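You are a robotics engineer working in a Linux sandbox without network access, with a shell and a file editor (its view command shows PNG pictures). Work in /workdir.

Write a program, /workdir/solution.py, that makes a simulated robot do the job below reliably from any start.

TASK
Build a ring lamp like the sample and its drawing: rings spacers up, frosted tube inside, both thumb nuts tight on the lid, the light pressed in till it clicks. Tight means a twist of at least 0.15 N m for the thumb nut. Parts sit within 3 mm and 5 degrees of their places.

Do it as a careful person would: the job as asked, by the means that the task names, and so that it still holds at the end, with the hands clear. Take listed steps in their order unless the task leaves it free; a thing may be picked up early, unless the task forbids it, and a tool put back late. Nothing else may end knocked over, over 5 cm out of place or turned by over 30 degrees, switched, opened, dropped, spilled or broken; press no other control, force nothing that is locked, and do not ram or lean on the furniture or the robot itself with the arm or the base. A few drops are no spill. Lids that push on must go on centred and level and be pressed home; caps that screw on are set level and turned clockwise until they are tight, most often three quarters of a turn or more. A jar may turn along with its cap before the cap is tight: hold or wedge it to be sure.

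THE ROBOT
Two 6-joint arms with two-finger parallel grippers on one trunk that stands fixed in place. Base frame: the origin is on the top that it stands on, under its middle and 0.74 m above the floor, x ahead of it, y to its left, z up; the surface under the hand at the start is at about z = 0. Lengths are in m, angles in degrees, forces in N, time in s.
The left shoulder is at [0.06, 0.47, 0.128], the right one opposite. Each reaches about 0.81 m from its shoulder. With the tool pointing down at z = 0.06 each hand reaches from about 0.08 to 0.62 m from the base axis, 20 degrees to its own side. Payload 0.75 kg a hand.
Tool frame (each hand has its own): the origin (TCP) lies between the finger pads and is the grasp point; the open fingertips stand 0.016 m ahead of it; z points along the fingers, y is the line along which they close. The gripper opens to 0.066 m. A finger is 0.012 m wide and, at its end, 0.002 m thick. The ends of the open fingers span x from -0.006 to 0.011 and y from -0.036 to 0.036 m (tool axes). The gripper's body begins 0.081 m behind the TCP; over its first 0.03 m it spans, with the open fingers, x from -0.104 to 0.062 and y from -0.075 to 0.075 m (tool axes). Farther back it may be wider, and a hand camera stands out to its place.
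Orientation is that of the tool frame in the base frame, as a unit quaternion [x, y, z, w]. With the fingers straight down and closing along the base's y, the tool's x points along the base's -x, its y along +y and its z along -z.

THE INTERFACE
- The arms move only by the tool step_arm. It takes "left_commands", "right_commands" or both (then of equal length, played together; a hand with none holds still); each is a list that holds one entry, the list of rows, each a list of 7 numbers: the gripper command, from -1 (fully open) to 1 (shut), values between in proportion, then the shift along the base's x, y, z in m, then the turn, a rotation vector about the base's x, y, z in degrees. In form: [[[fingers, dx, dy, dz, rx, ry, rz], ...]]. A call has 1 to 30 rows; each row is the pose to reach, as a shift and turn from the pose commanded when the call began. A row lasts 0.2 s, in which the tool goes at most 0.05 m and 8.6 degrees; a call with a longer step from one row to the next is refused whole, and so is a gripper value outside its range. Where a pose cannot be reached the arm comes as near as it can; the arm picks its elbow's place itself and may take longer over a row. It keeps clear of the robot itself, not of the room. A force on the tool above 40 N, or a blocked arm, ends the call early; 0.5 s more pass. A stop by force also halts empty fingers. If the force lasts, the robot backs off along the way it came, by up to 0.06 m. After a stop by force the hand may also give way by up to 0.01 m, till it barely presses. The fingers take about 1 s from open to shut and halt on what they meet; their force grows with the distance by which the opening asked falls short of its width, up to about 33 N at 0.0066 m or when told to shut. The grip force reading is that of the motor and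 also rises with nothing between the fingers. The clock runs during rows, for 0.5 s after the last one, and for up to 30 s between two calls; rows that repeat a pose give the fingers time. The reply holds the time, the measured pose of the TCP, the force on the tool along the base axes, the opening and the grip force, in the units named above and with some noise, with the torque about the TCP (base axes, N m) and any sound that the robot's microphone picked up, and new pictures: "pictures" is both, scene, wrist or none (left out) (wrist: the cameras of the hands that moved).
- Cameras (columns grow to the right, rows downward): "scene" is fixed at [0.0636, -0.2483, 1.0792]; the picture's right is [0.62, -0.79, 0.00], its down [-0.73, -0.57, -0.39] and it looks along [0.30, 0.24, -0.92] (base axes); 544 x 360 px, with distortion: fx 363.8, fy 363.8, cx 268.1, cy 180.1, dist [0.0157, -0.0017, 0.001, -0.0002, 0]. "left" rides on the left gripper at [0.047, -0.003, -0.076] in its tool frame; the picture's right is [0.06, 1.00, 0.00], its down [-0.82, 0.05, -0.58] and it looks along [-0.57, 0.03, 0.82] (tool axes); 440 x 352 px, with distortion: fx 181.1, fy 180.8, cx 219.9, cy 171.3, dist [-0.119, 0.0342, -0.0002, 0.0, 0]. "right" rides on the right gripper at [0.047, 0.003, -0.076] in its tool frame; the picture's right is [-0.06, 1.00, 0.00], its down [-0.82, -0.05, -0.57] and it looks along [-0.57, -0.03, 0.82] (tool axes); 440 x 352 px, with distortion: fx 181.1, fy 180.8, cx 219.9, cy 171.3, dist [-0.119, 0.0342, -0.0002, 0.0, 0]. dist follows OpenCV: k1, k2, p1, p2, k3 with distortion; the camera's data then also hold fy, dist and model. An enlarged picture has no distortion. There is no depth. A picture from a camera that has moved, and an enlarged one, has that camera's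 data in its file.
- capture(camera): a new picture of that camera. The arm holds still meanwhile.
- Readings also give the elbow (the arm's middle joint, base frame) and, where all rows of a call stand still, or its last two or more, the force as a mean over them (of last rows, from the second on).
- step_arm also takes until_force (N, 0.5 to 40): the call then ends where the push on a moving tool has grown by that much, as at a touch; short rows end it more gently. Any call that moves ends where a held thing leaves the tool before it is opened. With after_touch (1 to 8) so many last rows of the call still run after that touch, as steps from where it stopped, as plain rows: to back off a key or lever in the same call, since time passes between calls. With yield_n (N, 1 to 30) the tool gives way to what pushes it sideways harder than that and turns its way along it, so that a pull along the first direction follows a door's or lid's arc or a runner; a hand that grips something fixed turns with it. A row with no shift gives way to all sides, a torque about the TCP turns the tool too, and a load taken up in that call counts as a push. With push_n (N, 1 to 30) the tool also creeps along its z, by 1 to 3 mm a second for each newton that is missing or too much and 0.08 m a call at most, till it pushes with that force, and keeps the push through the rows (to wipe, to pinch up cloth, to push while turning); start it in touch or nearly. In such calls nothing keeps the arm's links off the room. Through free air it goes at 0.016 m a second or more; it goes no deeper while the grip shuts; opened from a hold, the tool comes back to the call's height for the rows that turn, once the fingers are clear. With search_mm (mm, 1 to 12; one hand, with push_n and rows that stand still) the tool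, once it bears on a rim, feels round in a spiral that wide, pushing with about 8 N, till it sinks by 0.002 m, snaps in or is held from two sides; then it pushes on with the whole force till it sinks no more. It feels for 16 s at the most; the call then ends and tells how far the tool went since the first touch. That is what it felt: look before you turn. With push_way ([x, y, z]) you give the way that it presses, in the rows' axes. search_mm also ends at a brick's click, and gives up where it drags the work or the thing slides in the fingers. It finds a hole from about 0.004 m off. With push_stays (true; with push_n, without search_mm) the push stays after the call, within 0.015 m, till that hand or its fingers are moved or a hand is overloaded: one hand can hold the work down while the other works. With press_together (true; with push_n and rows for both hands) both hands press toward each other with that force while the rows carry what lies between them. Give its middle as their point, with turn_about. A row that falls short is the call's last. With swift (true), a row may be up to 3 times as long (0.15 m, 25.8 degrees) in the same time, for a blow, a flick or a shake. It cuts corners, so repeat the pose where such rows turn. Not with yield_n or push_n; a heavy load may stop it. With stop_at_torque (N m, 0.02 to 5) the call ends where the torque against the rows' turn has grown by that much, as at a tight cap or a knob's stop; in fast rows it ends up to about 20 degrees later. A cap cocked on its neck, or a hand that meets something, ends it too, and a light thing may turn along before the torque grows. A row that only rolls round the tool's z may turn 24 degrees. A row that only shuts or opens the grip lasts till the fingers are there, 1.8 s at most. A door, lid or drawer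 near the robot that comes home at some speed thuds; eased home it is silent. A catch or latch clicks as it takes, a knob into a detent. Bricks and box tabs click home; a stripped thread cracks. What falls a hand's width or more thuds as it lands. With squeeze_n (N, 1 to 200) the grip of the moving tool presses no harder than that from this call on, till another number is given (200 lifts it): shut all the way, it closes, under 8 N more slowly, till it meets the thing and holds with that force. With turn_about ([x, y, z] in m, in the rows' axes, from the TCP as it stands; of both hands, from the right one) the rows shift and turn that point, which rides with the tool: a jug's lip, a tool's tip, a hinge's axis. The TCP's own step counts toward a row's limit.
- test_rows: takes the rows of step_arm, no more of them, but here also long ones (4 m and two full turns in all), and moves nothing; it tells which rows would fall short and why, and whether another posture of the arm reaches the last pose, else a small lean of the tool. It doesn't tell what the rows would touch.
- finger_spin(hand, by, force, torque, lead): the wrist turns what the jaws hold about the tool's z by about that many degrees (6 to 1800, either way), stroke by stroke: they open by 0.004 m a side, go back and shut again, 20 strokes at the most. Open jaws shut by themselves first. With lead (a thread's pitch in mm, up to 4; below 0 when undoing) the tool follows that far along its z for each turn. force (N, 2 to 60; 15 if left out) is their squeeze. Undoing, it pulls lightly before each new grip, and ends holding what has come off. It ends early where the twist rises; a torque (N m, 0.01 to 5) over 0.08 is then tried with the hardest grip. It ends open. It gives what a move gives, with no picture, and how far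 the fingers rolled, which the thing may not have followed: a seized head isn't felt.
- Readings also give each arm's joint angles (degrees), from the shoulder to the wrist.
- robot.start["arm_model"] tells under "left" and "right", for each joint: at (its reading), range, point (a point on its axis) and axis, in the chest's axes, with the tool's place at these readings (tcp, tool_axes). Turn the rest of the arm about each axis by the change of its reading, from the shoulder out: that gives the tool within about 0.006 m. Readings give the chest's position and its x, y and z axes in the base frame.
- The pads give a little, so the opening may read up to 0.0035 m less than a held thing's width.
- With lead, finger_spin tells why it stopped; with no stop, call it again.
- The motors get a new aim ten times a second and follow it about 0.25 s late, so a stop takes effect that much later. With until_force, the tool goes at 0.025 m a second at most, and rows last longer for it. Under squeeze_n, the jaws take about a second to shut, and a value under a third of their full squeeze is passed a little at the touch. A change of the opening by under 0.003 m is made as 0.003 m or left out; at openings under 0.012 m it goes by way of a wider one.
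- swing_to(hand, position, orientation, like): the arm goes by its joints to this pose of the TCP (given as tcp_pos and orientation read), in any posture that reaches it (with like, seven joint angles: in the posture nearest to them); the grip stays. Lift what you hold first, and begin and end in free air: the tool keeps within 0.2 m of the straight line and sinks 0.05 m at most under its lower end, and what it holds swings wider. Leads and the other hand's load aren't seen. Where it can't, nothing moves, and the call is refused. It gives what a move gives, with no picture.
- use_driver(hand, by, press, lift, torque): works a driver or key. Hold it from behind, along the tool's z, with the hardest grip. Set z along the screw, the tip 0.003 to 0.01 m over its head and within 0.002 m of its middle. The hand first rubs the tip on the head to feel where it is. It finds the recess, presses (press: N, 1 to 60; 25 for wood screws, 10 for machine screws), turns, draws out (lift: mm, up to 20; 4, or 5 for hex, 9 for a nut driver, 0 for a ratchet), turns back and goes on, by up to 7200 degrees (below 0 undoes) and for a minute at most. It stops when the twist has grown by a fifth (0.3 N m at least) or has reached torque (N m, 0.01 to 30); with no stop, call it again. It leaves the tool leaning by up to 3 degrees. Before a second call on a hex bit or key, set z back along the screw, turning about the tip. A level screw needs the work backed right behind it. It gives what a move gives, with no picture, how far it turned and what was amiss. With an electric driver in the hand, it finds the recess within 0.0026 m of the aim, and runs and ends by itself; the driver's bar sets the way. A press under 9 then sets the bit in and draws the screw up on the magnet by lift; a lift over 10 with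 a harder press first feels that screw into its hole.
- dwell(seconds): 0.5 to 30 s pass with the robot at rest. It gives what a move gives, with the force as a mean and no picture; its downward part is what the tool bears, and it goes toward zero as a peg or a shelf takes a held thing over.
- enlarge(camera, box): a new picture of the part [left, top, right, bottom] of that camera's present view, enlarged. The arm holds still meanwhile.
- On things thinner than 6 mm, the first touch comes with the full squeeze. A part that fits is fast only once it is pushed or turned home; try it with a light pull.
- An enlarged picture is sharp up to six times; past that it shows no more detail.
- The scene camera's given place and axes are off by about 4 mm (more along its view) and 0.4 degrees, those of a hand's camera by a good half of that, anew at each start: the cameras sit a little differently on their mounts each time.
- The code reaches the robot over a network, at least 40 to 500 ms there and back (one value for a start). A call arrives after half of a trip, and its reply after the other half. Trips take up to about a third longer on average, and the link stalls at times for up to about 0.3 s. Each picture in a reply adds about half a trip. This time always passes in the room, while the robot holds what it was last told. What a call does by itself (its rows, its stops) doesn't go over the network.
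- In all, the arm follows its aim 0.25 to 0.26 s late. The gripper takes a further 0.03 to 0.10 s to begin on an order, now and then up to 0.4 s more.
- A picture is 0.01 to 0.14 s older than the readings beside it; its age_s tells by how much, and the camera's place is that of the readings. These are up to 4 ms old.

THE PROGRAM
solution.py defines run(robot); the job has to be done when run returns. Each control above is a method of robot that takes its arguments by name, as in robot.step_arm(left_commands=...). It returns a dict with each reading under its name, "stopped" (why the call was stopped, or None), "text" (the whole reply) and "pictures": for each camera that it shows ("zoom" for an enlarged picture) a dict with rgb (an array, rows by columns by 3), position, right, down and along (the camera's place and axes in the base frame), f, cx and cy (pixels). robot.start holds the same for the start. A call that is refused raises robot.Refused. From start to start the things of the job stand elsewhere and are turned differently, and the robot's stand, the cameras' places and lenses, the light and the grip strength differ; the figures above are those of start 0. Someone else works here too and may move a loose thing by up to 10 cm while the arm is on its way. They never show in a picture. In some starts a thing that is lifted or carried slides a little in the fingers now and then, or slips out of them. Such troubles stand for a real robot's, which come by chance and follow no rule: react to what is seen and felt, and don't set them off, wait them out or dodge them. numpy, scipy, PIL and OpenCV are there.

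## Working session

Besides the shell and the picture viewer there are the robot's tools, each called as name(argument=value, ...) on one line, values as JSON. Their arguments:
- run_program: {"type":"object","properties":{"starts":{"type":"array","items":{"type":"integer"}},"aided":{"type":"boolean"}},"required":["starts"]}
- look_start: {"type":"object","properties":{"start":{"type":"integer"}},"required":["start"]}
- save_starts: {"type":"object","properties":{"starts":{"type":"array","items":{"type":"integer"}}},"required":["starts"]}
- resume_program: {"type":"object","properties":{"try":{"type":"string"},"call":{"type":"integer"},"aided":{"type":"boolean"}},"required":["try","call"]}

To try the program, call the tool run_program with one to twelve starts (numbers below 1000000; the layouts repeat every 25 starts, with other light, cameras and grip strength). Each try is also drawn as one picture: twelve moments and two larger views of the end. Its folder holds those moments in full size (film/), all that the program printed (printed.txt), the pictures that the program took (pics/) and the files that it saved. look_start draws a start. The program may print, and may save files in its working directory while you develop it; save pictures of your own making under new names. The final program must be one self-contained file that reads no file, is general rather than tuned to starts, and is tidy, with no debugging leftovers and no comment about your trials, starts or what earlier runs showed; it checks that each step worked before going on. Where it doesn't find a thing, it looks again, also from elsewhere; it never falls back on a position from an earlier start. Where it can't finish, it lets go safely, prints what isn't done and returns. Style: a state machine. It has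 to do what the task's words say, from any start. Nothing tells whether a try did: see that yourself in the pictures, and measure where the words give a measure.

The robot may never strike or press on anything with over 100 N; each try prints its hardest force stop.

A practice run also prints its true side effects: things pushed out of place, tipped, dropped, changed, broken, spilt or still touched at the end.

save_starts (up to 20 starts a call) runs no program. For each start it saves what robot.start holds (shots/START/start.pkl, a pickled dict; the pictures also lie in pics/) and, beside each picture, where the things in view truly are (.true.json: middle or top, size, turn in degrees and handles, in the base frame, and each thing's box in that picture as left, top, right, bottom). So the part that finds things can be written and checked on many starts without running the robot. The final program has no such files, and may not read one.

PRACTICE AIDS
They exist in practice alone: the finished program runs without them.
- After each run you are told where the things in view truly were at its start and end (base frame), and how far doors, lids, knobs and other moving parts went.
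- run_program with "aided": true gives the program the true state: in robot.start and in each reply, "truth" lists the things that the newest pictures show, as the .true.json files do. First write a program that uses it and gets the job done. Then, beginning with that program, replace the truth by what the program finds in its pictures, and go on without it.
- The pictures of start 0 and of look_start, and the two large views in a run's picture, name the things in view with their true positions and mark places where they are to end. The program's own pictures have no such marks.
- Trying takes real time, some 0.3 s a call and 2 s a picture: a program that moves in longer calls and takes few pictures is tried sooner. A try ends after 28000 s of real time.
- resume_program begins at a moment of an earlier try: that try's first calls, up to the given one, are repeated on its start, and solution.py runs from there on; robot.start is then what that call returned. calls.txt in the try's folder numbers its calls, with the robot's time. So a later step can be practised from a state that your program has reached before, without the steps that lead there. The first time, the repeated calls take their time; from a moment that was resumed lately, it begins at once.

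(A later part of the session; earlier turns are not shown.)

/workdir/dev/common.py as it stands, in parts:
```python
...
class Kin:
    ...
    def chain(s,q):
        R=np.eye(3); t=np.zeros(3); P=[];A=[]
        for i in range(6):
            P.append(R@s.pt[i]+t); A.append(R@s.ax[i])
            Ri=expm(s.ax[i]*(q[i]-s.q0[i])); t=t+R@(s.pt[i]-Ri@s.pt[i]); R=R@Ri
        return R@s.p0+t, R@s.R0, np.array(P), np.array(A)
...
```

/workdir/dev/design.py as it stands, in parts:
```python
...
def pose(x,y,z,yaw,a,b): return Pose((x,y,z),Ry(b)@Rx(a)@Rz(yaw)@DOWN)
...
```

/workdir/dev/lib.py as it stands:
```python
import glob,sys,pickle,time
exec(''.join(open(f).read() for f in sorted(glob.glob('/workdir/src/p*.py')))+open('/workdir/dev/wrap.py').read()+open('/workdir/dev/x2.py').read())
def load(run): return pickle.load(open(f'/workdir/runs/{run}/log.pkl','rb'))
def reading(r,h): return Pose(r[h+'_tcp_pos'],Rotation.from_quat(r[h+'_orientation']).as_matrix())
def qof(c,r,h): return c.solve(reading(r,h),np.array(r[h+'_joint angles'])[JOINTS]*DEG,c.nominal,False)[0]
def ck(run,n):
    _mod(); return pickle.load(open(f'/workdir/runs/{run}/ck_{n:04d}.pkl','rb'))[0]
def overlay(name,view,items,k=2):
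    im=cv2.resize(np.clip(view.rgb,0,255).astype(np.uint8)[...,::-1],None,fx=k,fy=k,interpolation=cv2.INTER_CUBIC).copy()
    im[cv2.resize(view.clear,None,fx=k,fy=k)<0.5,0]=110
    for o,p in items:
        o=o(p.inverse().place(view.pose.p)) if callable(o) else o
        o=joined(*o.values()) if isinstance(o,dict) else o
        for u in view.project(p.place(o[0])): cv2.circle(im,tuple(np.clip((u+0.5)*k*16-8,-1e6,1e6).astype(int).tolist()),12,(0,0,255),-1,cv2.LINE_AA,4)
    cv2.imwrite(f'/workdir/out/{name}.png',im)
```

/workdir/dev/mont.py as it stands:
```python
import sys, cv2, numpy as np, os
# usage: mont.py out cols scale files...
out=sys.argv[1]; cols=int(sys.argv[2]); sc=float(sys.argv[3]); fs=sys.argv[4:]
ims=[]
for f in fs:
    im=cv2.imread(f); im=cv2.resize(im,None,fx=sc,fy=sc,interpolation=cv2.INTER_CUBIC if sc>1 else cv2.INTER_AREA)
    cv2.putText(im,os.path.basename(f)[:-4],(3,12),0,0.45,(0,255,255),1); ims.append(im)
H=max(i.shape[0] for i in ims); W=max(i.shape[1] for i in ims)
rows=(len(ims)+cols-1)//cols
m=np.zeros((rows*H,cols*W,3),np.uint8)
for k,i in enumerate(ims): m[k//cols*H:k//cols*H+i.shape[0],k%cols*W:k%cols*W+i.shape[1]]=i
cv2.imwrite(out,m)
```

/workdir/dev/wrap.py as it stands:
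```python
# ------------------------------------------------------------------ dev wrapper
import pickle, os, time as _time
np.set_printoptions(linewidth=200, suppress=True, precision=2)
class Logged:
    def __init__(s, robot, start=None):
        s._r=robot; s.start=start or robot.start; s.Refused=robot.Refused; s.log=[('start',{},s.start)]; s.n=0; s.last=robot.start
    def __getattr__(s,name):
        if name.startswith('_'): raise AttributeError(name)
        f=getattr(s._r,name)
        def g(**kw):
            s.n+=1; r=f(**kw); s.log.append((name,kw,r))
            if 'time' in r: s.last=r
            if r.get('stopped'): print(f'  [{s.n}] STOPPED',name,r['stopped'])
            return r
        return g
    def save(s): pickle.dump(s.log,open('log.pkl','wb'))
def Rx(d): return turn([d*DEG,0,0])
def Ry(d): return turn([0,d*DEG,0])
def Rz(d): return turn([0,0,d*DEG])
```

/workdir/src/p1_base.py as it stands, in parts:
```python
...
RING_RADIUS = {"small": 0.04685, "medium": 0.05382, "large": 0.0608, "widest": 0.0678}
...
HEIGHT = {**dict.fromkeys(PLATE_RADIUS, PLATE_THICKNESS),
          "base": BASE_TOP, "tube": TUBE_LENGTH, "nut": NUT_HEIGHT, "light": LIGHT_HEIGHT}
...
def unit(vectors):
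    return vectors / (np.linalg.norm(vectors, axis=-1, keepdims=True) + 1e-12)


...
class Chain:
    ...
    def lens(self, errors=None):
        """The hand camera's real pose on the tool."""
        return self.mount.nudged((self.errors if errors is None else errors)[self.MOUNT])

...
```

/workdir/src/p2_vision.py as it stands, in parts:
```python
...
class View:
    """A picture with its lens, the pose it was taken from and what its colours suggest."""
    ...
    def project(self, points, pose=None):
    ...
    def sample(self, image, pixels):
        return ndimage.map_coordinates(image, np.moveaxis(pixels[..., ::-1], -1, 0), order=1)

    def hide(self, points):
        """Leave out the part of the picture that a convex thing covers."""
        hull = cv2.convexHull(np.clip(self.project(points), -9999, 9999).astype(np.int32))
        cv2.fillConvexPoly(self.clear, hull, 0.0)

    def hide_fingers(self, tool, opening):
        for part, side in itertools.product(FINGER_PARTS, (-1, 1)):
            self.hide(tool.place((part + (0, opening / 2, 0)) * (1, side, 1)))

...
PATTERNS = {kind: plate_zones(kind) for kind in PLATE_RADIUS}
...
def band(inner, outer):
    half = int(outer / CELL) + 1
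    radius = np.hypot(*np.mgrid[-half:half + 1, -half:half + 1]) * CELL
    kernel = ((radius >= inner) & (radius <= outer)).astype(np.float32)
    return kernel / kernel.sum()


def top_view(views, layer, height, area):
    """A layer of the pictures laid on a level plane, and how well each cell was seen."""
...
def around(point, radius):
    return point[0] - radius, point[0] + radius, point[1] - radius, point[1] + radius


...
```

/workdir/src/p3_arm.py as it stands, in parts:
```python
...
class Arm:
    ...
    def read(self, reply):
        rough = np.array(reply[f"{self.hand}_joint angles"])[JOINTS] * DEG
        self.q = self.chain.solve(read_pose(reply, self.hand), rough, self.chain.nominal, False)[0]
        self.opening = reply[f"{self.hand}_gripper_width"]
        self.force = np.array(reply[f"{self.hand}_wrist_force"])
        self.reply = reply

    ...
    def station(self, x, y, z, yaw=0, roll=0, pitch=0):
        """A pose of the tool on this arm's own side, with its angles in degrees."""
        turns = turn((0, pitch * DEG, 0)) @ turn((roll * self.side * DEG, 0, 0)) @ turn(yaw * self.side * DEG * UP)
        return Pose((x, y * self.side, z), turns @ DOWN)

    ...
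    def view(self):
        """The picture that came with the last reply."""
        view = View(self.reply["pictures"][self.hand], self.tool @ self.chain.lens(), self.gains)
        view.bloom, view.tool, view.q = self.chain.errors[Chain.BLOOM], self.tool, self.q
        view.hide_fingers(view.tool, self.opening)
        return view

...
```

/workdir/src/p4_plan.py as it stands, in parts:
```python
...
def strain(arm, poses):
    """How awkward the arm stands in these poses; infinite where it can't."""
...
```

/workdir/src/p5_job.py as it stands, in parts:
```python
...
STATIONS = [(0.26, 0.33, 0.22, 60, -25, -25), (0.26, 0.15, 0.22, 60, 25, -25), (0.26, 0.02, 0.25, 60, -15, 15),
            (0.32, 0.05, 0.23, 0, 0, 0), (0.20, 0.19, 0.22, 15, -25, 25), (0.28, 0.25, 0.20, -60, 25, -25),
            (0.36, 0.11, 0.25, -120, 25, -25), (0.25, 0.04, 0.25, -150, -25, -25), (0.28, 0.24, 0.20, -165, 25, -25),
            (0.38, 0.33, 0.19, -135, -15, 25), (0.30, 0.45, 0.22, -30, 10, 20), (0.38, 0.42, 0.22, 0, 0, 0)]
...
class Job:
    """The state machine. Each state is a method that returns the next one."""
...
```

```bash
cd /workdir; for s in 0 4 6 7 11; do echo == $s; grep -E "placed" runs/036_start$s/notes.txt | awk '{printf "%s; ", $0}' | sed 's/placed//g; s/  */ /g' | cut -c1-1100; echo; done; grep -A22 "step 12 set_on" runs/036_start0/notes.txt | cut -c1-420
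```

```text
== 0
 [ 0.45 -0.56 -0.68 -1.95 -1.21 -0.01] 0.57 138; [-0.07 0.12 0.14 -0.01 0.17 -0.01] 0.84 202; [-0.14 0.25 0.11 0.01 0.26 -0.01] 0.78 186; [-0.04 0.3 0.4 0.16 0.04 0.01] 0.75 172; [ 0.2 -0.13 0.31 -0.04 0.13 0. ] 0.79 182; [ 0.04 0.28 -0.45 -0.1 -0.26 -0.01] 0.69 157; [ 0.33 0.58 -0.6 -0.04 -0.52 0. ] 0.7 166; [ 0.13 0.12 -0.18 -0.17 -0.19 0. ] 0.68 160; [-0.06 0.35 1.24 -0. 0. 0. ] 0.83 80; [-0.02 -0.04 0.2 -0.13 -0.06 -0.01] 0.85 199; [ 0.35 0.3 -0.56 -0. 0. -0. ] 0.81 117; [ 0.97 0.65 -1.93 0. 0. 0. ] 0.74 107; [ 1.03 0.81 -1.85 -0. 0. 0. ] 0.76 110; [ 0.92 0.94 -2.2 -0. 0. -0. ] 0.79 114; [ 1.09 0.68 -2.44 0. 0. -0. ] 0.77 111; [ 1.1 1.02 -2.49 -0. 0. 0. ] 0.8 115; [ 1.07 0.99 -2.51 -0. 0. 0. ] 0.76 110; [ 0.87 0.96 -2.08 -0. 0. 0. ] 0.78 112; [ 1.1 0.84 -2.18 -0. 0. 0. ] 0.74 106; [ 0.8 0.9 -1.88 -0. 0. -0. ] 0.73 105; [ 0.97 1.03 -2.27 -0. 0. 0. ] 0.73 105; [ 0.79 0.79 -1.74 0. 0. 0. ] 0.77 111; [-0.16 -0.88 -1.14 0. 0. 0. ] 0.84 155; 

== 4
 [-0.04 -0.07 0.64 -1.51 -1.45 -0. ] 0.59 142; [-0.06 0.14 0.01 0.07 0.27 -0.01] 0.8 193; [ 0.12 0.15 0.03 0.09 0.03 -0.01] 0.8 191; [ 0.16 -0. 0.04 0.01 0.06 0.01] 0.84 196; [ 0.11 0.27 0.23 -0.16 -0.11 -0. ] 0.78 178; [ 0.14 0.13 -0.42 -0.14 -0.19 -0.01] 0.69 158; [ 0.13 0.51 -0.79 -0.03 -0.29 0. ] 0.71 166; [ 0.09 0.14 -0.41 -0.32 -0.1 0.01] 0.67 157; [-0.33 -1.72 0.68 -0. 0. 0. ] 0.84 81; [ 0.04 0.06 0.13 0. -0.09 -0. ] 0.8 189; [ 0.1 -0.34 -0.9 -0. 0. 0. ] 0.85 123; [ 0.43 -0.02 -1.67 -0. 0. 0. ] 0.84 121; 

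== 6
 [-0.16 -0.11 1.07 -1.3 -0.75 -0. ] 0.55 133; [ 0.06 0.01 -0.05 0.15 0.08 -0.01] 0.82 198; [-0.1 0.15 -0.12 -0.2 -0.02 -0.01] 0.78 186; [-0.01 -0.15 0.08 -0.16 -0.12 0.01] 0.78 181; [ 0.33 0.47 0.26 -0.27 0.05 -0.01] 0.8 186; [ 0.29 0.38 -0.3 -0.14 -0.34 -0.01] 0.7 164; [ 0.18 0.28 -0.51 -0.19 -0.13 -0.01] 0.67 159; [ 0.03 -0.15 -0.26 -0.35 -0.15 0. ] 0.7 166; [-0.43 0.58 0.93 -0. -0. 0. ] 0.95 91; [ 0.03 -0.04 -0.05 -0.2 -0.06 -0. ] 0.78 182; [ 0.16 -0.2 -0.92 -0. 0. 0. ] 0.83 120; [ 0.61 0.3 -1.85 -0. 0. -0. ] 0.8 115; [ 0.54 0.29 -1.61 -0. 0. 0. ] 0.81 116; 

== 7
 [ 0.06 -0.19 1.13 -0.95 -0.63 -0. ] 0.57 137; [-0.16 0.02 0.4 -0.2 0.33 -0.01] 0.8 191; [-0.05 0.15 0.25 -0.02 0.03 -0.01] 0.85 203; [ 0.02 0.42 0.33 0. -0.02 0.01] 0.79 179; [-0.05 0.13 0.29 0.16 0.15 0. ] 0.79 183; [ 0.07 0.34 -0.3 0.05 -0.25 -0. ] 0.73 167; [ 0.06 -0.09 -0.11 0.09 -0.19 0. ] 0.68 158; [ 0.24 0.18 -0.11 -0.14 -0.13 0. ] 0.73 169; [-0.34 1.19 1.04 -0. 0. 0. ] 0.95 91; [ 0.02 0.04 0.22 -0.01 -0.26 -0.01] 0.81 190; [ 0.12 -0.37 -0.66 -0. -0. 0. ] 0.82 118; [ 0.68 0.04 -1.34 -0. -0. -0. ] 0.89 128; 

== 11
 [-0.06 0.1 1.58 -2.84 -0.88 -0.02] 0.52 125; [-0.13 0.37 0.38 -0. 0.24 -0.01] 0.83 199; [-0.02 0.2 0.34 -0.04 -0. -0.01] 0.78 188; [-0.02 0.07 0.39 -0.06 0.06 0.01] 0.81 186; [-0.11 -0.05 0.44 0.11 -0.01 0. ] 0.83 191; [-0.07 0.11 -0.08 -0.04 -0.36 -0.01] 0.68 158; [-0.1 0.08 -0.18 -0.05 -0.31 -0. ] 0.7 165; [-0.05 0.07 -0.11 -0. -0.17 0.01] 0.73 169; 

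[965] t=2762 step 12 set_on
    stroke 9.0 0 [ 3.38 -0.29  4.17  0.39  0.08  0.89] [0. 0. 0. 0. 0. 0.] [  9.4 -12.6   3.5]
    stroke 9.0 14 [ 0.73  0.69  8.59  0.1   0.12 -0.1 ] [-3.04  0.26  4.35 -0.35 -0.08 -0.8 ] [  8.9 -11.8   3.8]
    stroke -5.0 0 [ 0.03 -0.26 -4.35 -0.14 -0.01 -0.18] [-3.48 -0.15  4.59 -0.41 -0.15 -0.74] [  8.7 -11.7   3.9]
[970] t=2772 step 12 press
    [([0.358, 0.003, 0.078], -102.0, 0), ([0.358, 0.002, 0.15], -140.0, 0)]
    [-0.55  0.53  1.78] [-4.   7.4 33.8] {'heard': 'snap'} orce: 0.2
right_joint angles: [17.6, -26.2, 0.0, 111.1, 1.0, 96.8, 17.6]
right_elbow: [-0.0148, -0.494, 0.424]
left joints allow a turn about the tool's z of: [170.0, -170.0]
chest position: [-0.0001, -0.0002, 0.1281]
chest axes: [[1.0, 0.0, 0.0004], [0.0, 1.0, 0.0], [-0.0004, 0.0, 1.0]]
heard: snap
[978] t=2792 step 12 check
    lamp [ 0.22 -0.78 -0.   -0.   -0.    0.12] 0.77 334 [([0.358, 0.003, 0.078], -103.0, 0)] -102.4
    placed [-0.16 -0.88 -1.14  0.    0.    0.  ] 0.84 155
[980] t=2802 step 13 choose
[980] t=2802 step 13 finish
```

```bash
cd /workdir; cat > dev/d1.py <<'E'
import sys; A=sys.argv[1:]; sys.argv=['x']; __name__='x'; exec(open('/workdir/dev/lib.py').read())
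import os,re
def note(*a): pass
KIND={'lamp base':'base','frosted tube':'tube','lamp lid':'lid','thumb nut':'nut','lamp light':'light',**{k+' lamp ring':k for k in RING_RADIUS}}
def tours(run):
    L=load(run); txt=open(f'runs/{run}/notes.txt').read(); cks=sorted(int(f[3:7]) for f in os.listdir(f'runs/{run}') if f.startswith('ck_'))
    off=int(re.match(r'\[(\d+)\]',txt).group(1))
    for m in re.finditer(r'\[(\d+)\] t=\d+ step (\d+) (survey|search)',txt):
        n=int(m.group(1)); later=[c for c in cks if c>n]
        if not later: continue
        j=ck(run,later[0]); vs=[]; T={}
        while len(vs)<2*len(STATIONS) and n+1-off<len(L):
            n+=1; r=L[n-off][2]
            if r.get('pictures'):
                a=j.arms[list(r['pictures'])[0]=='right']; a.read(r); vs.append(a.view())
                for t in r.get('truth',[]):
                    if t['name'] in KIND and (t['centre'][2]<0.06 and t['foot_top_z'][0]<0.003): T[(KIND[t['name']],round(t['centre'][0],2),round(t['centre'][1],2))]=t
        for v in vs if j.done else (): v.hide(j.lamp_points)
        yield j,vs,T
def zones(vs,kind,p):
    area=around(p,0.06); S=[]
    for layer,exp,h,i,o in PATTERNS[kind]:
        im,seen=top_view(vs,layer,h,area); cover=cv2.filter2D(seen,-1,band(i,o),borderType=cv2.BORDER_CONSTANT)
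        mean=cv2.filter2D(im*seen,-1,band(i,o),borderType=cv2.BORDER_CONSTANT)/np.maximum(cover,1e-3); S.append(((mean if exp else 1-mean),cover))
    S=np.array(S); sc=0.7*S[:,0].min(0)+0.3*S[:,0].mean(0); sc[:25]=sc[-25:]=0; sc[:,:25]=sc[:,-25:]=0
    i,j=np.unravel_index(sc.argmax(),sc.shape); return round(float(sc[i,j]),2),S[:,0,i,j],round(float(S[:,1,i,j].min()),2)
if A:
  for run in A:
    for k,(j,vs,T) in enumerate(tours(run)):
        if k>1: break
        for (kind,*_),t in T.items():
            if kind in('tube','light'):
                p=np.array(t['centre']); print(run,k,kind,(p[:2]*1e3).round(),*zones(vs,kind,p),'steep',np.sort([unit(v.pose.p-(*p[:2],HEIGHT[kind]))[2]*(v.sample(v.clear,v.project([[*p[:2],HEIGHT[kind]]]))[0]>0.5) for v in vs])[::-1][:4])
E
python dev/d1.py 036_start{0,3,4,6,7,9,10,11}
```

```text
036_start0 0 tube [ 405. -399.] 0.91 [0.89 1.   0.98 0.98] 1.0 steep [0.94 0.85 0.66 0.55]
036_start0 0 light [494.  55.] 0.83 [0.98 1.   0.79 0.86] 1.0 steep [0.88 0.8  0.77 0.75]
036_start0 1 tube [ 407. -399.] 0.93 [0.91 1.   1.   1.  ] 1.0 steep [0.9  0.82 0.61 0.52]
036_start0 1 light [153. 179.] 0.94 [0.98 1.   0.93 0.95] 1.0 steep [0.98 0.92 0.89 0.71]
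036_start3 0 tube [ 329. -305.] 0.85 [0.94 0.99 0.96 0.82] 1.0 steep [0.88 0.85 0.81 0.81]
036_start3 0 light [509.  28.] 0.56 [0.58 0.58 0.55 0.68] 1.0 steep [0.8  0.75 0.73 0.54]
036_start3 1 tube [ 329. -305.] 0.85 [0.97 0.97 0.96 0.82] 1.0 steep [0.88 0.84 0.79 0.79]
036_start3 1 light [509.  28.] 0.54 [0.57 0.72 0.5  0.65] 1.0 steep [0.73 0.72 0.52 0.49]
036_start4 0 tube [ 431. -470.] 0.93 [0.91 0.97 1.   1.  ] 1.0 steep [0.85 0.81 0.56 0.46]
036_start4 0 light [481.   9.] 0.84 [0.94 1.   0.8  0.95] 1.0 steep [0.85 0.79 0.78 0.54]
036_start4 1 light [ 403. -361.] 0.91 [0.99 1.   0.89 0.96] 1.0 steep [0.94 0.87 0.78 0.76]
036_start6 0 tube [ 434. -452.] 0.93 [0.91 0.98 0.99 1.  ] 1.0 steep [0.87 0.82 0.55 0.55]
036_start6 0 light [500.  50.] 0.68 [0.81 0.66 0.66 0.87] 1.0 steep [0.78 0.73 0.61 0.56]
036_start6 1 tube [ 434. -452.] 0.96 [0.96 0.96 1.   1.  ] 0.89 steep [0.83 0.79 0.54 0.47]
036_start6 1 light [500.  50.] 0.62 [0.84 0.95 0.54 0.87] 1.0 steep [0.75 0.73 0.54 0.52]
036_start7 0 tube [ 361. -486.] 0.77 [0.9  0.94 0.73 0.85] 1.0 steep [0.92 0.63 0.54 0.33]
036_start7 0 light [490. -23.] 0.81 [0.96 1.   0.77 0.92] 1.0 steep [0.78 0.77 0.54 0.53]
036_start7 1 tube [ 361. -486.] 0.67 [0.93 0.98 0.6  0.86] 1.0 steep [0.89 0.6  0.52 0.32]
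036_start7 1 light [ 403. -381.] 0.92 [0.98 1.   0.91 0.95] 1.0 steep [0.94 0.89 0.76 0.76]
036_start9 0 tube [ 345. -435.] 0.71 [0.96 1.   0.75 0.66] 1.0 steep [0.99 0.95 0.7  0.61]
036_start9 0 light [477.  47.] 0.85 [0.92 1.   0.82 0.94] 1.0 steep [0.89 0.81 0.77 0.57]
036_start9 1 tube [ 345. -435.] 0.83 [0.82 0.99 0.82 0.81] 1.0 steep [0.97 0.94 0.67 0.6 ]
036_start9 1 light [531. -21.] 0.71 [0.83 0.98 0.67 0.84] 1.0 steep [0.7  0.69 0.51 0.49]
036_start10 0 tube [ 370. -456.] 0.91 [0.89 0.99 0.92 0.93] 1.0 steep [0.96 0.92 0.66 0.53]
036_start10 0 light [453. -61.] 0.85 [0.99 1.   0.82 0.92] 1.0 steep [0.92 0.84 0.84 0.81]
036_start10 1 tube [ 370. -456.] 0.89 [0.9  0.99 0.88 0.95] 1.0 steep [0.93 0.9  0.62 0.51]
036_start10 1 light [ 382. -340.] 0.9 [0.98 1.   0.87 0.97] 1.0 steep [0.94 0.88 0.82 0.8 ]
036_start11 0 tube [ 269. -473.] 0.49 [0.56 1.   0.55 0.43] 1.0 steep [0.99 0.58 0.43 0.  ]
036_start11 0 light [486.  31.] 0.87 [0.97 0.99 0.84 0.9 ] 1.0 steep [0.87 0.84 0.78 0.77]
036_start11 1 tube [ 269. -473.] 0.62 [0.84 0.99 0.65 0.55] 1.0 steep [0.99 0.56 0.44 0.  ]
036_start11 1 light [163. 239.] 0.72 [0.65 1.   0.96 0.93] 1.0 steep [0.98 0.92 0.85 0.83]
```

```bash
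cd /workdir; grep -B32 -A3 "does not go in" runs/036_start6/notes.txt | cut -c1-150; grep -c stroke runs/036_start*/notes.txt
```

```text
    opening 0.0342 0.0349 [-0.18 -0.01  0.76 -0.05  0.02  0.24]
[75] t=294 step 2 bring
    in hand [ 0.31 -0.18  0.4  -0.86 -0.75 -3.67] 0.59 60
[76] t=298 step 2 thread
    stroke 9.0 0 [ 2.77  1.21 15.36 -0.45 -0.61  0.07] [0. 0. 0. 0. 0. 0.] [ 3.6 -4.4  3.4]
    stroke 9.0 14 [-0.15 -0.85  6.8   0.07  0.14  0.  ] [-2.5  -1.09 -5.72  0.4   0.55 -0.06] [ 3.7 -5.5  2.5]
    stroke -7.0 0 [-0.03 -0.81  0.32 -0.7  -0.38  0.03] [-2.41 -0.59 -4.4   0.36  0.47 -0.07] [ 5.6 -6.9 10.3]
    stroke -7.0 20 [-0.43 -0.2  -0.21 -0.04  0.02  0.1 ] [-2.39 -0.1  -4.4   0.78  0.7  -0.09] [ 3.6 -5.4 12.2]
    in hand [ 0.06  0.15  0.06 -0.01 -0.31  0.29] 0.61 62
    stroke -7.0 0 [-1.24 -0.8   0.08 -0.08 -0.07 -0.07] [-2.13  0.02 -4.4   0.8   0.69 -0.15] [ 4.1 -6.3 10.7]
    stroke -7.0 20 [-1.61 -0.73  0.1  -0.2   0.03 -0.08] [-1.39  0.5  -4.4   0.85  0.73 -0.11] [ 4.5 -6.9 10.3]
    stroke -7.0 20 [-0.68 -0.57 -0.02 -0.08 -0.07 -0.28] [-0.43  0.94 -4.4   0.97  0.71 -0.06] [ 4.4 -6.6 10.8]
    in hand [ 0.03  0.03  0.33 -0.2  -0.12  0.25] 0.62 63
    stroke -7.0 0 [-0.64 -0.82 -0.28  0.05  0.06 -0.08] [-0.01  1.28 -4.4   1.02  0.75  0.11] [ 4.4 -6.1 11. ]
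    stroke -7.0 20 [-0.13 -0.83 -0.18 -0.07 -0.07 -0.01] [ 0.37  1.77 -4.4   0.99  0.71  0.16] [ 4.4 -6.8 10.8]
    stroke -7.0 20 [ 0.51  1.17 -0.18  0.03  0.04  0.02] [ 0.45  2.27 -4.4   1.03  0.76  0.17] [ 4.2 -7.1  9.7]
    in hand [ 0.02  0.04  0.37 -0.3   0.02  0.49] 0.6 62
    stroke -7.0 0 [ 0.25  0.48  0.07 -0.15  0.08 -0.11] [ 0.15  1.57 -4.4   1.01  0.73  0.16] [ 4.3 -4.7 11.1]
    stroke -7.0 20 [ 2.04  0.5   0.06 -0.25 -0.15  0.14] [-0.    1.28 -4.4   1.11  0.68  0.22] [ 3.7 -5.1  9. ]
    stroke -7.0 20 [ 1.61  0.91 -0.25  0.08 -0.14  0.69] [-1.23  0.98 -4.4   1.26  0.77  0.14] [ 5.9 -6.9 10.9]
    in hand [ 0.08 -0.07  0.44 -0.33  0.35  0.15] 0.64 65
    stroke -7.0 0 [ 0.59  0.34 -0.13 -0.13  0.1  -0.02] [-2.19  0.43 -4.4   1.21  0.86 -0.28] [ 2.1 -4.4  7.6]
    stroke -7.0 20 [-0.31 -0.2  -0.25  0.02  0.04 -0.25] [-2.54  0.23 -4.4   1.29  0.8  -0.27] [ 5.  -7.8 10.8]
    stroke -7.0 20 [-1.57 -1.51 -0.45  0.02 -0.2   0.05] [-2.36  0.35 -4.4   1.28  0.77 -0.12] [ 5.3 -8.1 11. ]
    in hand [ 0.05 -0.    0.48 -0.12 -0.01 -0.16] 0.63 64
    stroke -7.0 0 [-1.51 -0.98 -0.28  0.21  0.02 -0.17] [-1.41  1.26 -4.4   1.26  0.89 -0.15] [ 4.5 -7.5 10.5]
    stroke -7.0 20 [-0.99  0.4  -0.67  0.33  0.27 -0.48] [-0.51  1.84 -4.4   1.14  0.88 -0.05] [ 5.  -5.9 10.7]
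    stroke -7.0 20 [-0.47 -1.01 -0.27 -0.22  0.   -0.39] [ 0.08  1.6  -4.4   0.94  0.72  0.24] [ 4.4 -7.7 10.4]
    in hand [ 0.18 -0.01  0.3   0.1  -0.11  0.19] 0.61 62
    stroke -7.0 0 [ 1.31  0.38 -0.28  0.09 -0.1   0.57] [ 0.36  2.21 -4.4   1.08  0.71  0.48] [ 4.8 -7.7 10.3]
    stroke -7.0 20 [-0.68  0.62 -0.05 -0.04 -0.01  0.25] [-0.42  1.98 -4.4   1.02  0.78  0.13] [ 4.1 -7.1 11.3]
    stroke -7.0 20 [ 0.76 -0.51  0.04 -0.25 -0.13 -0.54] [-0.01  1.61 -4.4   1.05  0.78 -0.02] [ 5.  -7.2 10.7]
    SETBACK the large does not go in
[104] t=375 step 2 recover
[116] t=403 step 2 search
    seen nut 0.99 [201.53  27.67  16.  ] [-0. -0. -0.] 0.92 445
runs/036_start0/notes.txt:84
runs/036_start10/notes.txt:8
runs/036_start11/notes.txt:37
runs/036_start3/notes.txt:8
runs/036_start4/notes.txt:55
runs/036_start6/notes.txt:92
runs/036_start7/notes.txt:68
runs/036_start9/notes.txt:9
```

```bash
cd /workdir; d=runs/036_start6; ls $d | grep -E "held2|look2" | head -3; python dev/mont.py out/a.png 2 0.7 $d/o0076_held2.jpg $(ls $d/*look2.jpg | head -1); for s in 0 4 6 7 11; do echo -n "$s: "; grep -A1 -E " bring" runs/036_start$s/notes.txt | grep "in hand" | sed 's/.*\[//; s/\]//' | awk '{printf "%s/%s ", $6,$7}'; echo; grep -E "stroke -[578]\.0|step [0-9]+ (thread|sink|set_on)" runs/036_start$s/notes.txt | awk '/step/{printf " %s:", $4} /stroke/{printf "."}'; echo; done
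```

```text
o0067_look2.jpg
o0076_held2.jpg
o0081_held2.jpg
0: 0.32/0.8 -0.06/0.82 0.05/0.75 0.27/0.7 -0.25/0.78 -3.39/0.79 0.17/0.72 0.3/0.69 -2.21/0.79 -0./0.81 -0./0.87 -0./0.8 
 0:. 1:. 2:. 3:. 4:. 5:. 6:....... 7:.. 8:. 8:..... 8:. 9:. 10:. 11:. 12:.
4: 0.17/0.74 0.12/0.73 -0.19/0.77 0.01/0.78 0.07/0.68 -4.71/0.77 0.14/0.68 0.16/0.79 -3.23/0.79 0./0.85 -0./0.79 
 0:. 1:.. 2:. 3:. 4:. 5:. 6:. 7:.. 8:. 9:. 10:. 11:.
6: 0.04/0.72 0.3/0.82 -3.67/0.59 -2.37/0.7 -0.14/0.76 1.1/0.65 0.22/0.87 -0.29/0.7 1.13/0.84 -2.54/0.73 0./0.91 -0./0.88 
 0:. 1:. 2:.................... 2:. 3:. 4:. 5:. 6:. 7:................. 8:. 9:. 10:. 11:.
7: 0.17/0.77 -0.04/0.7 0.05/0.8 -0.42/0.72 -0.19/0.75 -0.22/0.66 0.13/0.78 -0.1/0.7 -3.69/0.7 -0./0.85 -0./0.85 
 0:. 1:. 2:.. 3:. 4:. 5:. 6:. 7:. 8:. 9:. 10:. 11:...............
11: 0.28/0.68 -0.42/0.86 0.37/0.76 0.33/0.76 0.04/0.67 0.06/0.8 0.2/0.72 0.08/0.78 
 0:. 1:. 2:. 3:. 4:. 5:. 6:. 7:......
```

View /workdir/out/a.png

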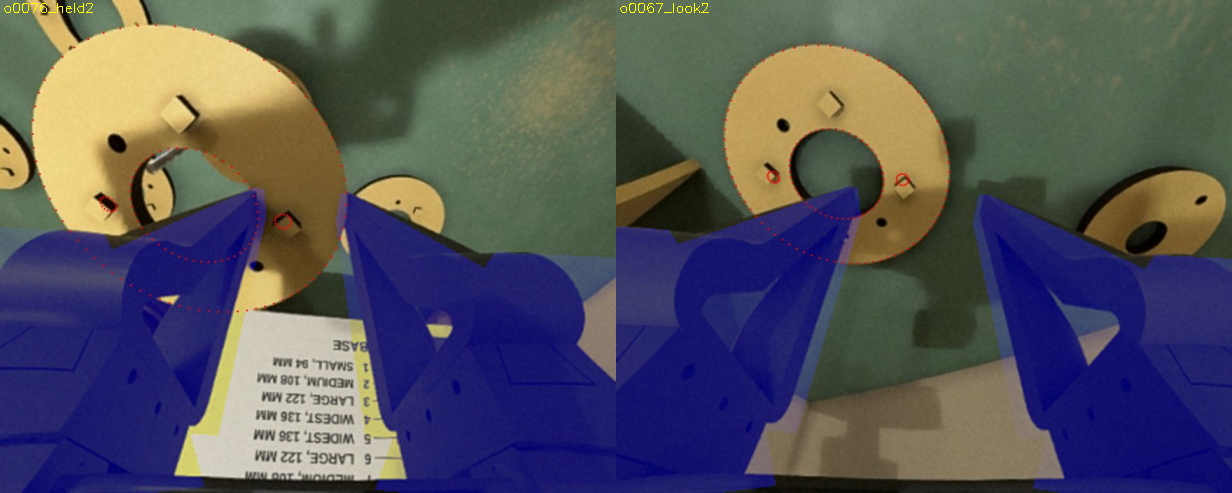

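```bash
cd /workdir; f(){ awk "/step $2 (choose|inspect|pick|bring|thread|set_on|sink)/{p=1} /step $2 (check|screw)/{if(c++>=${3:-0})p=0} p" runs/036_start$1/notes.txt | sed 's/  */ /g' | cut -c1-125; }; f 6 7 | head -48; echo; f 7 11 | head -36
```

```text
[242] t=848 step 7 choose
 plan right small [36.35 -2.08 8.8 ] [-122.05 122.05 10.68] [0.35 0.02 0.16] [0.25 0. 0.14]
[242] t=848 step 7 pick
 before [-0.17 0.26 0.05 0.01 0. 0.14] 0.78 105
 opening 0.0194 0.021 [-1.16 0.08 -0.58 -0.41 0.02 0.18]
[250] t=870 step 7 bring
 in hand [-0.98 -0.02 0.08 0.43 -1.01 1.13] 0.84 81
[251] t=873 step 7 thread
 stroke 9.0 0 [ 1.9 -0.39 11.72 0.12 -0.05 0.18] [0. 0. 0. 0. 0. 0.] [4.7 7.7 1.9]
 stroke 9.0 14 [ 1.36 -0.51 0.93 -0.46 0.37 0.17] [-1.71 0.35 -2.45 -0.1 0.05 -0.17] [ 7.8 11.4 2.1]
 stroke -7.0 0 [ 0.74 0.57 -0.53 0.41 -0.23 -0.14] [-2.53 0.66 2.39 0.17 -0.18 -0.27] [5.3 9. 7.2]
 stroke -7.0 20 [-0.05 -0.14 0.14 0.41 -0.12 -0.14] [-2.97 0.32 2.39 -0.08 -0.04 -0.19] [6.8 8.4 7.3]
 in hand [-0. 0.01 -0.04 -0.1 -0.12 -0.05] 0.83 81
 stroke -7.0 0 [-0.23 1.05 -0.13 0.09 -0.25 -0.14] [-2.94 0.41 2.39 -0.32 0.04 -0.1 ] [3.1 4.7 3.4]
 stroke -7.0 20 [-1.07 0.67 0.02 0.19 -0.25 0.11] [-2.81 -0.22 2.39 -0.38 0.18 -0.02] [6. 7.5 7.7]
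 stroke -7.0 20 [-0.81 0.94 -0.25 -0.18 -0.01 0.05] [-2.17 -0.63 2.39 -0.49 0.33 -0.09] [4.9 9.2 7.8]
 in hand [-0.01 0. 0.08 0.04 -0.19 -0.05] 0.78 76
 stroke -7.0 0 [-1.74 0.72 -0.07 0.07 -0.19 0.03] [-1.68 -1.19 2.39 -0.38 0.34 -0.12] [5.5 9.8 7.3]
 stroke -7.0 20 [-0.86 0.31 -0.26 -0.24 -0.09 0.23] [-0.64 -1.63 2.39 -0.43 0.45 -0.13] [5.6 9.5 7. ]
 stroke -7.0 20 [-0.93 0.46 0. 0.44 0.15 0.17] [-0.12 -1.81 2.39 -0.28 0.5 -0.27] [ 5.7 10. 7.5]
 in hand [ 0.03 0.02 0.25 0.22 -0.46 -0.17] 0.81 79
 stroke -7.0 0 [-0.75 0.07 -0.4 -0.24 -0.04 -0.12] [ 0.44 -2.09 2.39 -0.55 0.41 -0.38] [5.4 8.9 7.7]
 stroke -7.0 20 [ 0.55 -0.68 -0.17 0.01 -0.05 -0.05] [ 0.89 -2.13 2.39 -0.41 0.44 -0.3 ] [ 5.6 10.1 7.4]
 stroke -7.0 20 [-0.2 0.18 -0.2 -0.02 0.05 0.29] [ 0.56 -1.72 2.39 -0.42 0.46 -0.28] [4.7 9.6 6.9]
 in hand [-0.04 -0.07 0.08 -0.04 -0.14 0.12] 0.78 76
 stroke -7.0 0 [ 0.09 -0.27 -0.23 0.05 0.02 -0.25] [ 0.68 -1.83 2.39 -0.4 0.44 -0.45] [5.1 9. 7.6]
 stroke -7.0 20 [-0.39 0.29 0.02 0.12 -0.05 0.07] [ 0.63 -1.67 2.39 -0.43 0.42 -0.3 ] [ 6.1 10.6 7.9]
 stroke -7.0 20 [ 0.85 0.4 -0.95 0.11 0.16 -0.04] [ 0.86 -1.84 2.39 -0.51 0.45 -0.34] [5.8 9. 6.3]
 in hand [-0.06 -0.05 0.62 0.7 0.05 -0.04] 0.8 78
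 stroke -7.0 0 [ 2.98 -2.04 -0.21 -0.18 0.28 -0.46] [ 0.35 -2.08 2.39 -0.57 0.36 -0.32] [1.1 1. 1.1]
 stroke -7.0 20 [ 1.18 0.17 -0.9 0.22 -0.37 -0.1 ] [-1.44 -0.86 2.39 -0.46 0.19 -0.04] [6.2 9.3 7.6]
 stroke -7.0 20 [-0.12 -0.48 -8.57 -0.79 0.45 -0.07] [-2.15 -0.96 2.39 -0.6 0.41 0.02] [ 7.8 10.4 2.5]
 stroke -32.0 0 [ 1.25 -0.91 -31.32 -0.76 0.24 -0.13] [-2.15 -0.96 2.39 -0.6 0.41 0.02] [ 7.6 10.8 3.6]
 in hand [-0.2 0.02 -0.02 -0.02 -0.39 -0.21] 0.65 64

[446] t=1549 step 11 choose
 plan right nut [0. 1.79 2.96] [-124.72 124.72 5.45] [ 0.35 -0.03 0.17] [0.11 0.59 0.29]
[448] t=1559 step 11 inspect
 lamp [ 0.22 0.3 -0. -0. -0. 0.16] 0.76 325 [([0.361, 0.004, 0.078], -95.0, 0)] -95.9
[450] t=1570 step 11 pick
 before [ 0.31 -0.04 0.26 -0. -0.1 -0. ] 0.89 64
 opening 0.0227 0.0236 [-0.17 0.91 -1.94 -0.07 0.25 0.14]
[461] t=1597 step 11 bring
 in hand [-0.27 -0.34 0.11 -0. 0. -0. ] 0.85 40
 lamp [-0.13 -0.06 0. 0. 0. 0. ] 0.67 58
[463] t=1603 step 11 set_on
 stroke 9.0 0 [-0.18 2.21 4.46 -0.28 -0.28 0.22] [0. 0. 0. 0. 0. 0.] [ 8.2 11.9 3.5]
 stroke 9.0 14 [-0.81 0.96 7.8 -0.22 0.13 -0.01] [ 0.17 -1.99 4.08 0.25 0.25 -0.2 ] [ 7.9 11.8 3.4]
 stroke -5.0 0 [-0.4 1. 0.07 0.4 -0.07 0.01] [ 0.65 -2.57 4.8 0.38 0.17 -0.19] [ 6.9 10.5 5.3]
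 stroke -5.0 20 [ 0.8 -0.7 -1.91 0.36 0.03 0. ] [ 0.89 -3.17 4.8 0.14 0.22 -0.2 ] [7.1 9.8 2.4]
 in hand [-0.24 -0.37 0.55 -0. 0. 0. ] 0.89 41
 stroke -5.0 0 [ 1.35 -0.94 2.03 0.31 -0.12 -0.14] [ 0.41 -2.75 4.8 -0.07 0.2 -0.2 ] [5. 7.1 3.7]
 stroke -5.0 20 [ 0.98 -1.55 0.15 0.26 -0.01 -0.06] [-0.4 -2.18 3.27 -0.26 0.27 -0.11] [4.9 7.2 2.7]
 stroke -5.0 20 [ 0.69 -0.71 2.42 -0.01 -0.27 -0.25] [-0.99 -1.25 3.27 -0.41 0.28 -0.08] [4.2 5.9 2.5]
 in hand [-0.04 -0.03 0.04 -0. 0. -0. ] 0.91 42
 stroke -5.0 0 [-0.37 0.81 2.17 0.14 -0.07 -0.12] [-1.4 -0.83 1.34 -0.41 0.44 0.07] [2.7 4.6 3.2]
 stroke -5.0 20 [-0.15 -0.16 0.96 0.19 -0.18 0.39] [-1.18 -1.31 -0.32 -0.49 0.48 0.14] [5.7 8.8 7.7]
 stroke -5.0 20 [-0.32 0.15 0.59 -0.26 -0. -0.1 ] [-1.09 -1.21 -0.78 -0.61 0.59 -0.09] [5.5 8.8 7.4]
 in hand [ 0.08 0.14 -0.15 -0. 0. -0. ] 0.89 42
 stroke -5.0 0 [-1.15 -0.02 0.63 -0.12 -0.08 -0.15] [-0.9 -1.3 -0.87 -0.45 0.59 -0.03] [5.6 8.9 7.7]
 stroke -5.0 20 [0.11 0.71 0.33 0.08 0.02 0.19] [-0.21 -1.29 -1. -0.38 0.64 0.06] [5.2 8.4 9.2]
 stroke -5.0 20 [-1.61 1.11 0.21 0.4 -0.07 0.72] [-0.27 -1.72 -1. -0.43 0.63 -0.06] [5.3 7.8 7.9]
 in hand [ 0.06 0.18 -0.14 -0. 0. 0. ] 0.83 39
 stroke -5.0 0 [-0.27 0.21 0.33 -0.16 0.3 -0.25] [ 0.69 -2.38 -1. -0.67 0.67 -0.49] [3.8 6.5 6.1]
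 stroke -5.0 20 [ 0.13 0.2 0.38 0.29 -0.14 -0.38] [ 0.85 -2.51 -1. -0.58 0.49 -0.34] [1.4 2.1 1.2]
 stroke -5.0 20 [-0.58 -0.83 0.7 -0.33 -0.19 0.57] [ 0.78 -2.63 -1. -0.75 0.58 -0.11] [2.6 4.3 2.3]
 in hand [ 0. -0.07 0.12 -0. 0. -0. ] 0.83 39
 stroke -5.0 0 [ 1.81 -1.31 -2.93 -0.39 0.34 -0.2 ] [ 1.13 -2.13 -1.2 -0.56 0.69 -0.45] [6. 7.1 5. ]
```

```bash
cd /workdir; cat > dev/cov.py <<'E'
import sys; sys.argv=['x']; __name__='x'; exec(open('/workdir/dev/lib.py').read())
class R: pass
r=R(); r.start=pickle.load(open('shots/0/start.pkl','rb')); J=Job(r)
def vw(arm,st):
    p=arm.station(*st); v=View(r.start['pictures'][arm.hand],p@arm.chain.lens(),np.ones(3)); v.hide_fingers(p,0.066); v.ok=strain(arm,[p]); return v
def cover(stations,h,steep=0.72):
    x,y=np.mgrid[0.64:0.07:-0.04,0.62:-0.63:-0.04]; P=np.stack([x,y,0*x+h],-1); n=0
    for a in J.arms:
        for st in stations:
            v=vw(a,st); ok=unit(v.pose.p-P)[...,2]>steep
            for d in [(0.02,0,0),(-0.02,0,0),(0,0.02,0),(0,-0.02,0)]: ok&=v.sample(v.clear,v.project(P+d))>0.9
            n=n+ok
    return x[:,0],n
def show(S):
    x,a=cover(S,0.02); _,b=cover(S,0.11,0.6)
    for i in range(len(x)): print(f'{x[i]:.2f}',''.join(str(min(k,9)) if k else '.' for k in a[i]),' ',''.join(str(min(k,9)) if k else '.' for k in b[i]))
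if __name__=='x':
    show(STATIONS)
    extra=[(0.38,0.16,0.26,180-10,0,-15),(0.24,0.52,0.30,70,0,0),(0.38,0.50,0.30,165,0,0)]
    print([[round(vw(a,s).ok,1) for a in J.arms] for s in extra]); show(STATIONS+extra)
E
python dev/cov.py
```

```text
0.64 ...........1111..1111...........   ............11...1111...........
0.60 .........11111...111111.........   ..........11111..11111..........
0.56 ...12211111111....11111111211...   ...11111.111111..111111.11111...
0.52 ...12222112242122124221132221...   ...11221.11112122121111.12211...
0.48 ....222333344422214443333222....   ....122111122112211221111221....
0.44 1..12446689877454476898664421.11   ....121223442411114344322121....
0.40 11113477899999565599999877431112   211.333468768644446867965332.112
0.36 21124578999998766789999986542112   22123456796996555569969765432122
0.32 22223458899999866899999875432222   12223464677587866888577646432221
0.28 11112254998988888888989845221111   11111322566467888877467522311111
0.24 11112225777577766777577752221111   .11112..3655354664534564..21111.
0.20 11111133564575655657545543111111   ...11112223333566532332121111...
0.16 .111122254324564465423452221111.   .....1111322333553332231111.....
0.12 ...11111231234544543213211111...   ......11222232455423222211......
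0.08 .....1223222254444522223221.....   ........1222133343312221........
[[np.float64(0.2), np.float64(0.2)], [np.float64(0.0), np.float64(0.0)], [np.float64(0.2), np.float64(0.2)]]
0.64 ...........1111..1111...........   ............11...1111...........
0.60 .........11111...111111.........   ..........11111..11111..........
0.56 ...23422211111....11111222422...   ...22111.111111..111111.11122...
0.52 ...23444223353344235332254432...   ...22232111112122121111123222...
0.48 11213444444566444366544444431211   1..12432222332243223322223421..1
0.44 21235778799999676698999887753222   11123523345535333354554333532111
0.40 22336799999999787799999999763323   32226655798797666679789765652223
0.36 43346789999999888899999997764334   33245667897997677689979876654233
0.32 44445669999999966999999986654444   24445675789698966899698757654442
0.28 33334465999999888899999956443333   23333323688577888878689632333332
0.24 33334326999688766788699962343333   233332..3876464664645784..233332
0.20 33333133685686655668657643133333   22233112334444566543443221133222
0.16 23333223654356744665345632233332   12221111243344355344334221112221
0.12 22233111242345644654324211133222   22221.11233343555434333211.12222
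0.08 1111.1223222254444522223221.1111   112211..1222133343312221...12211
```

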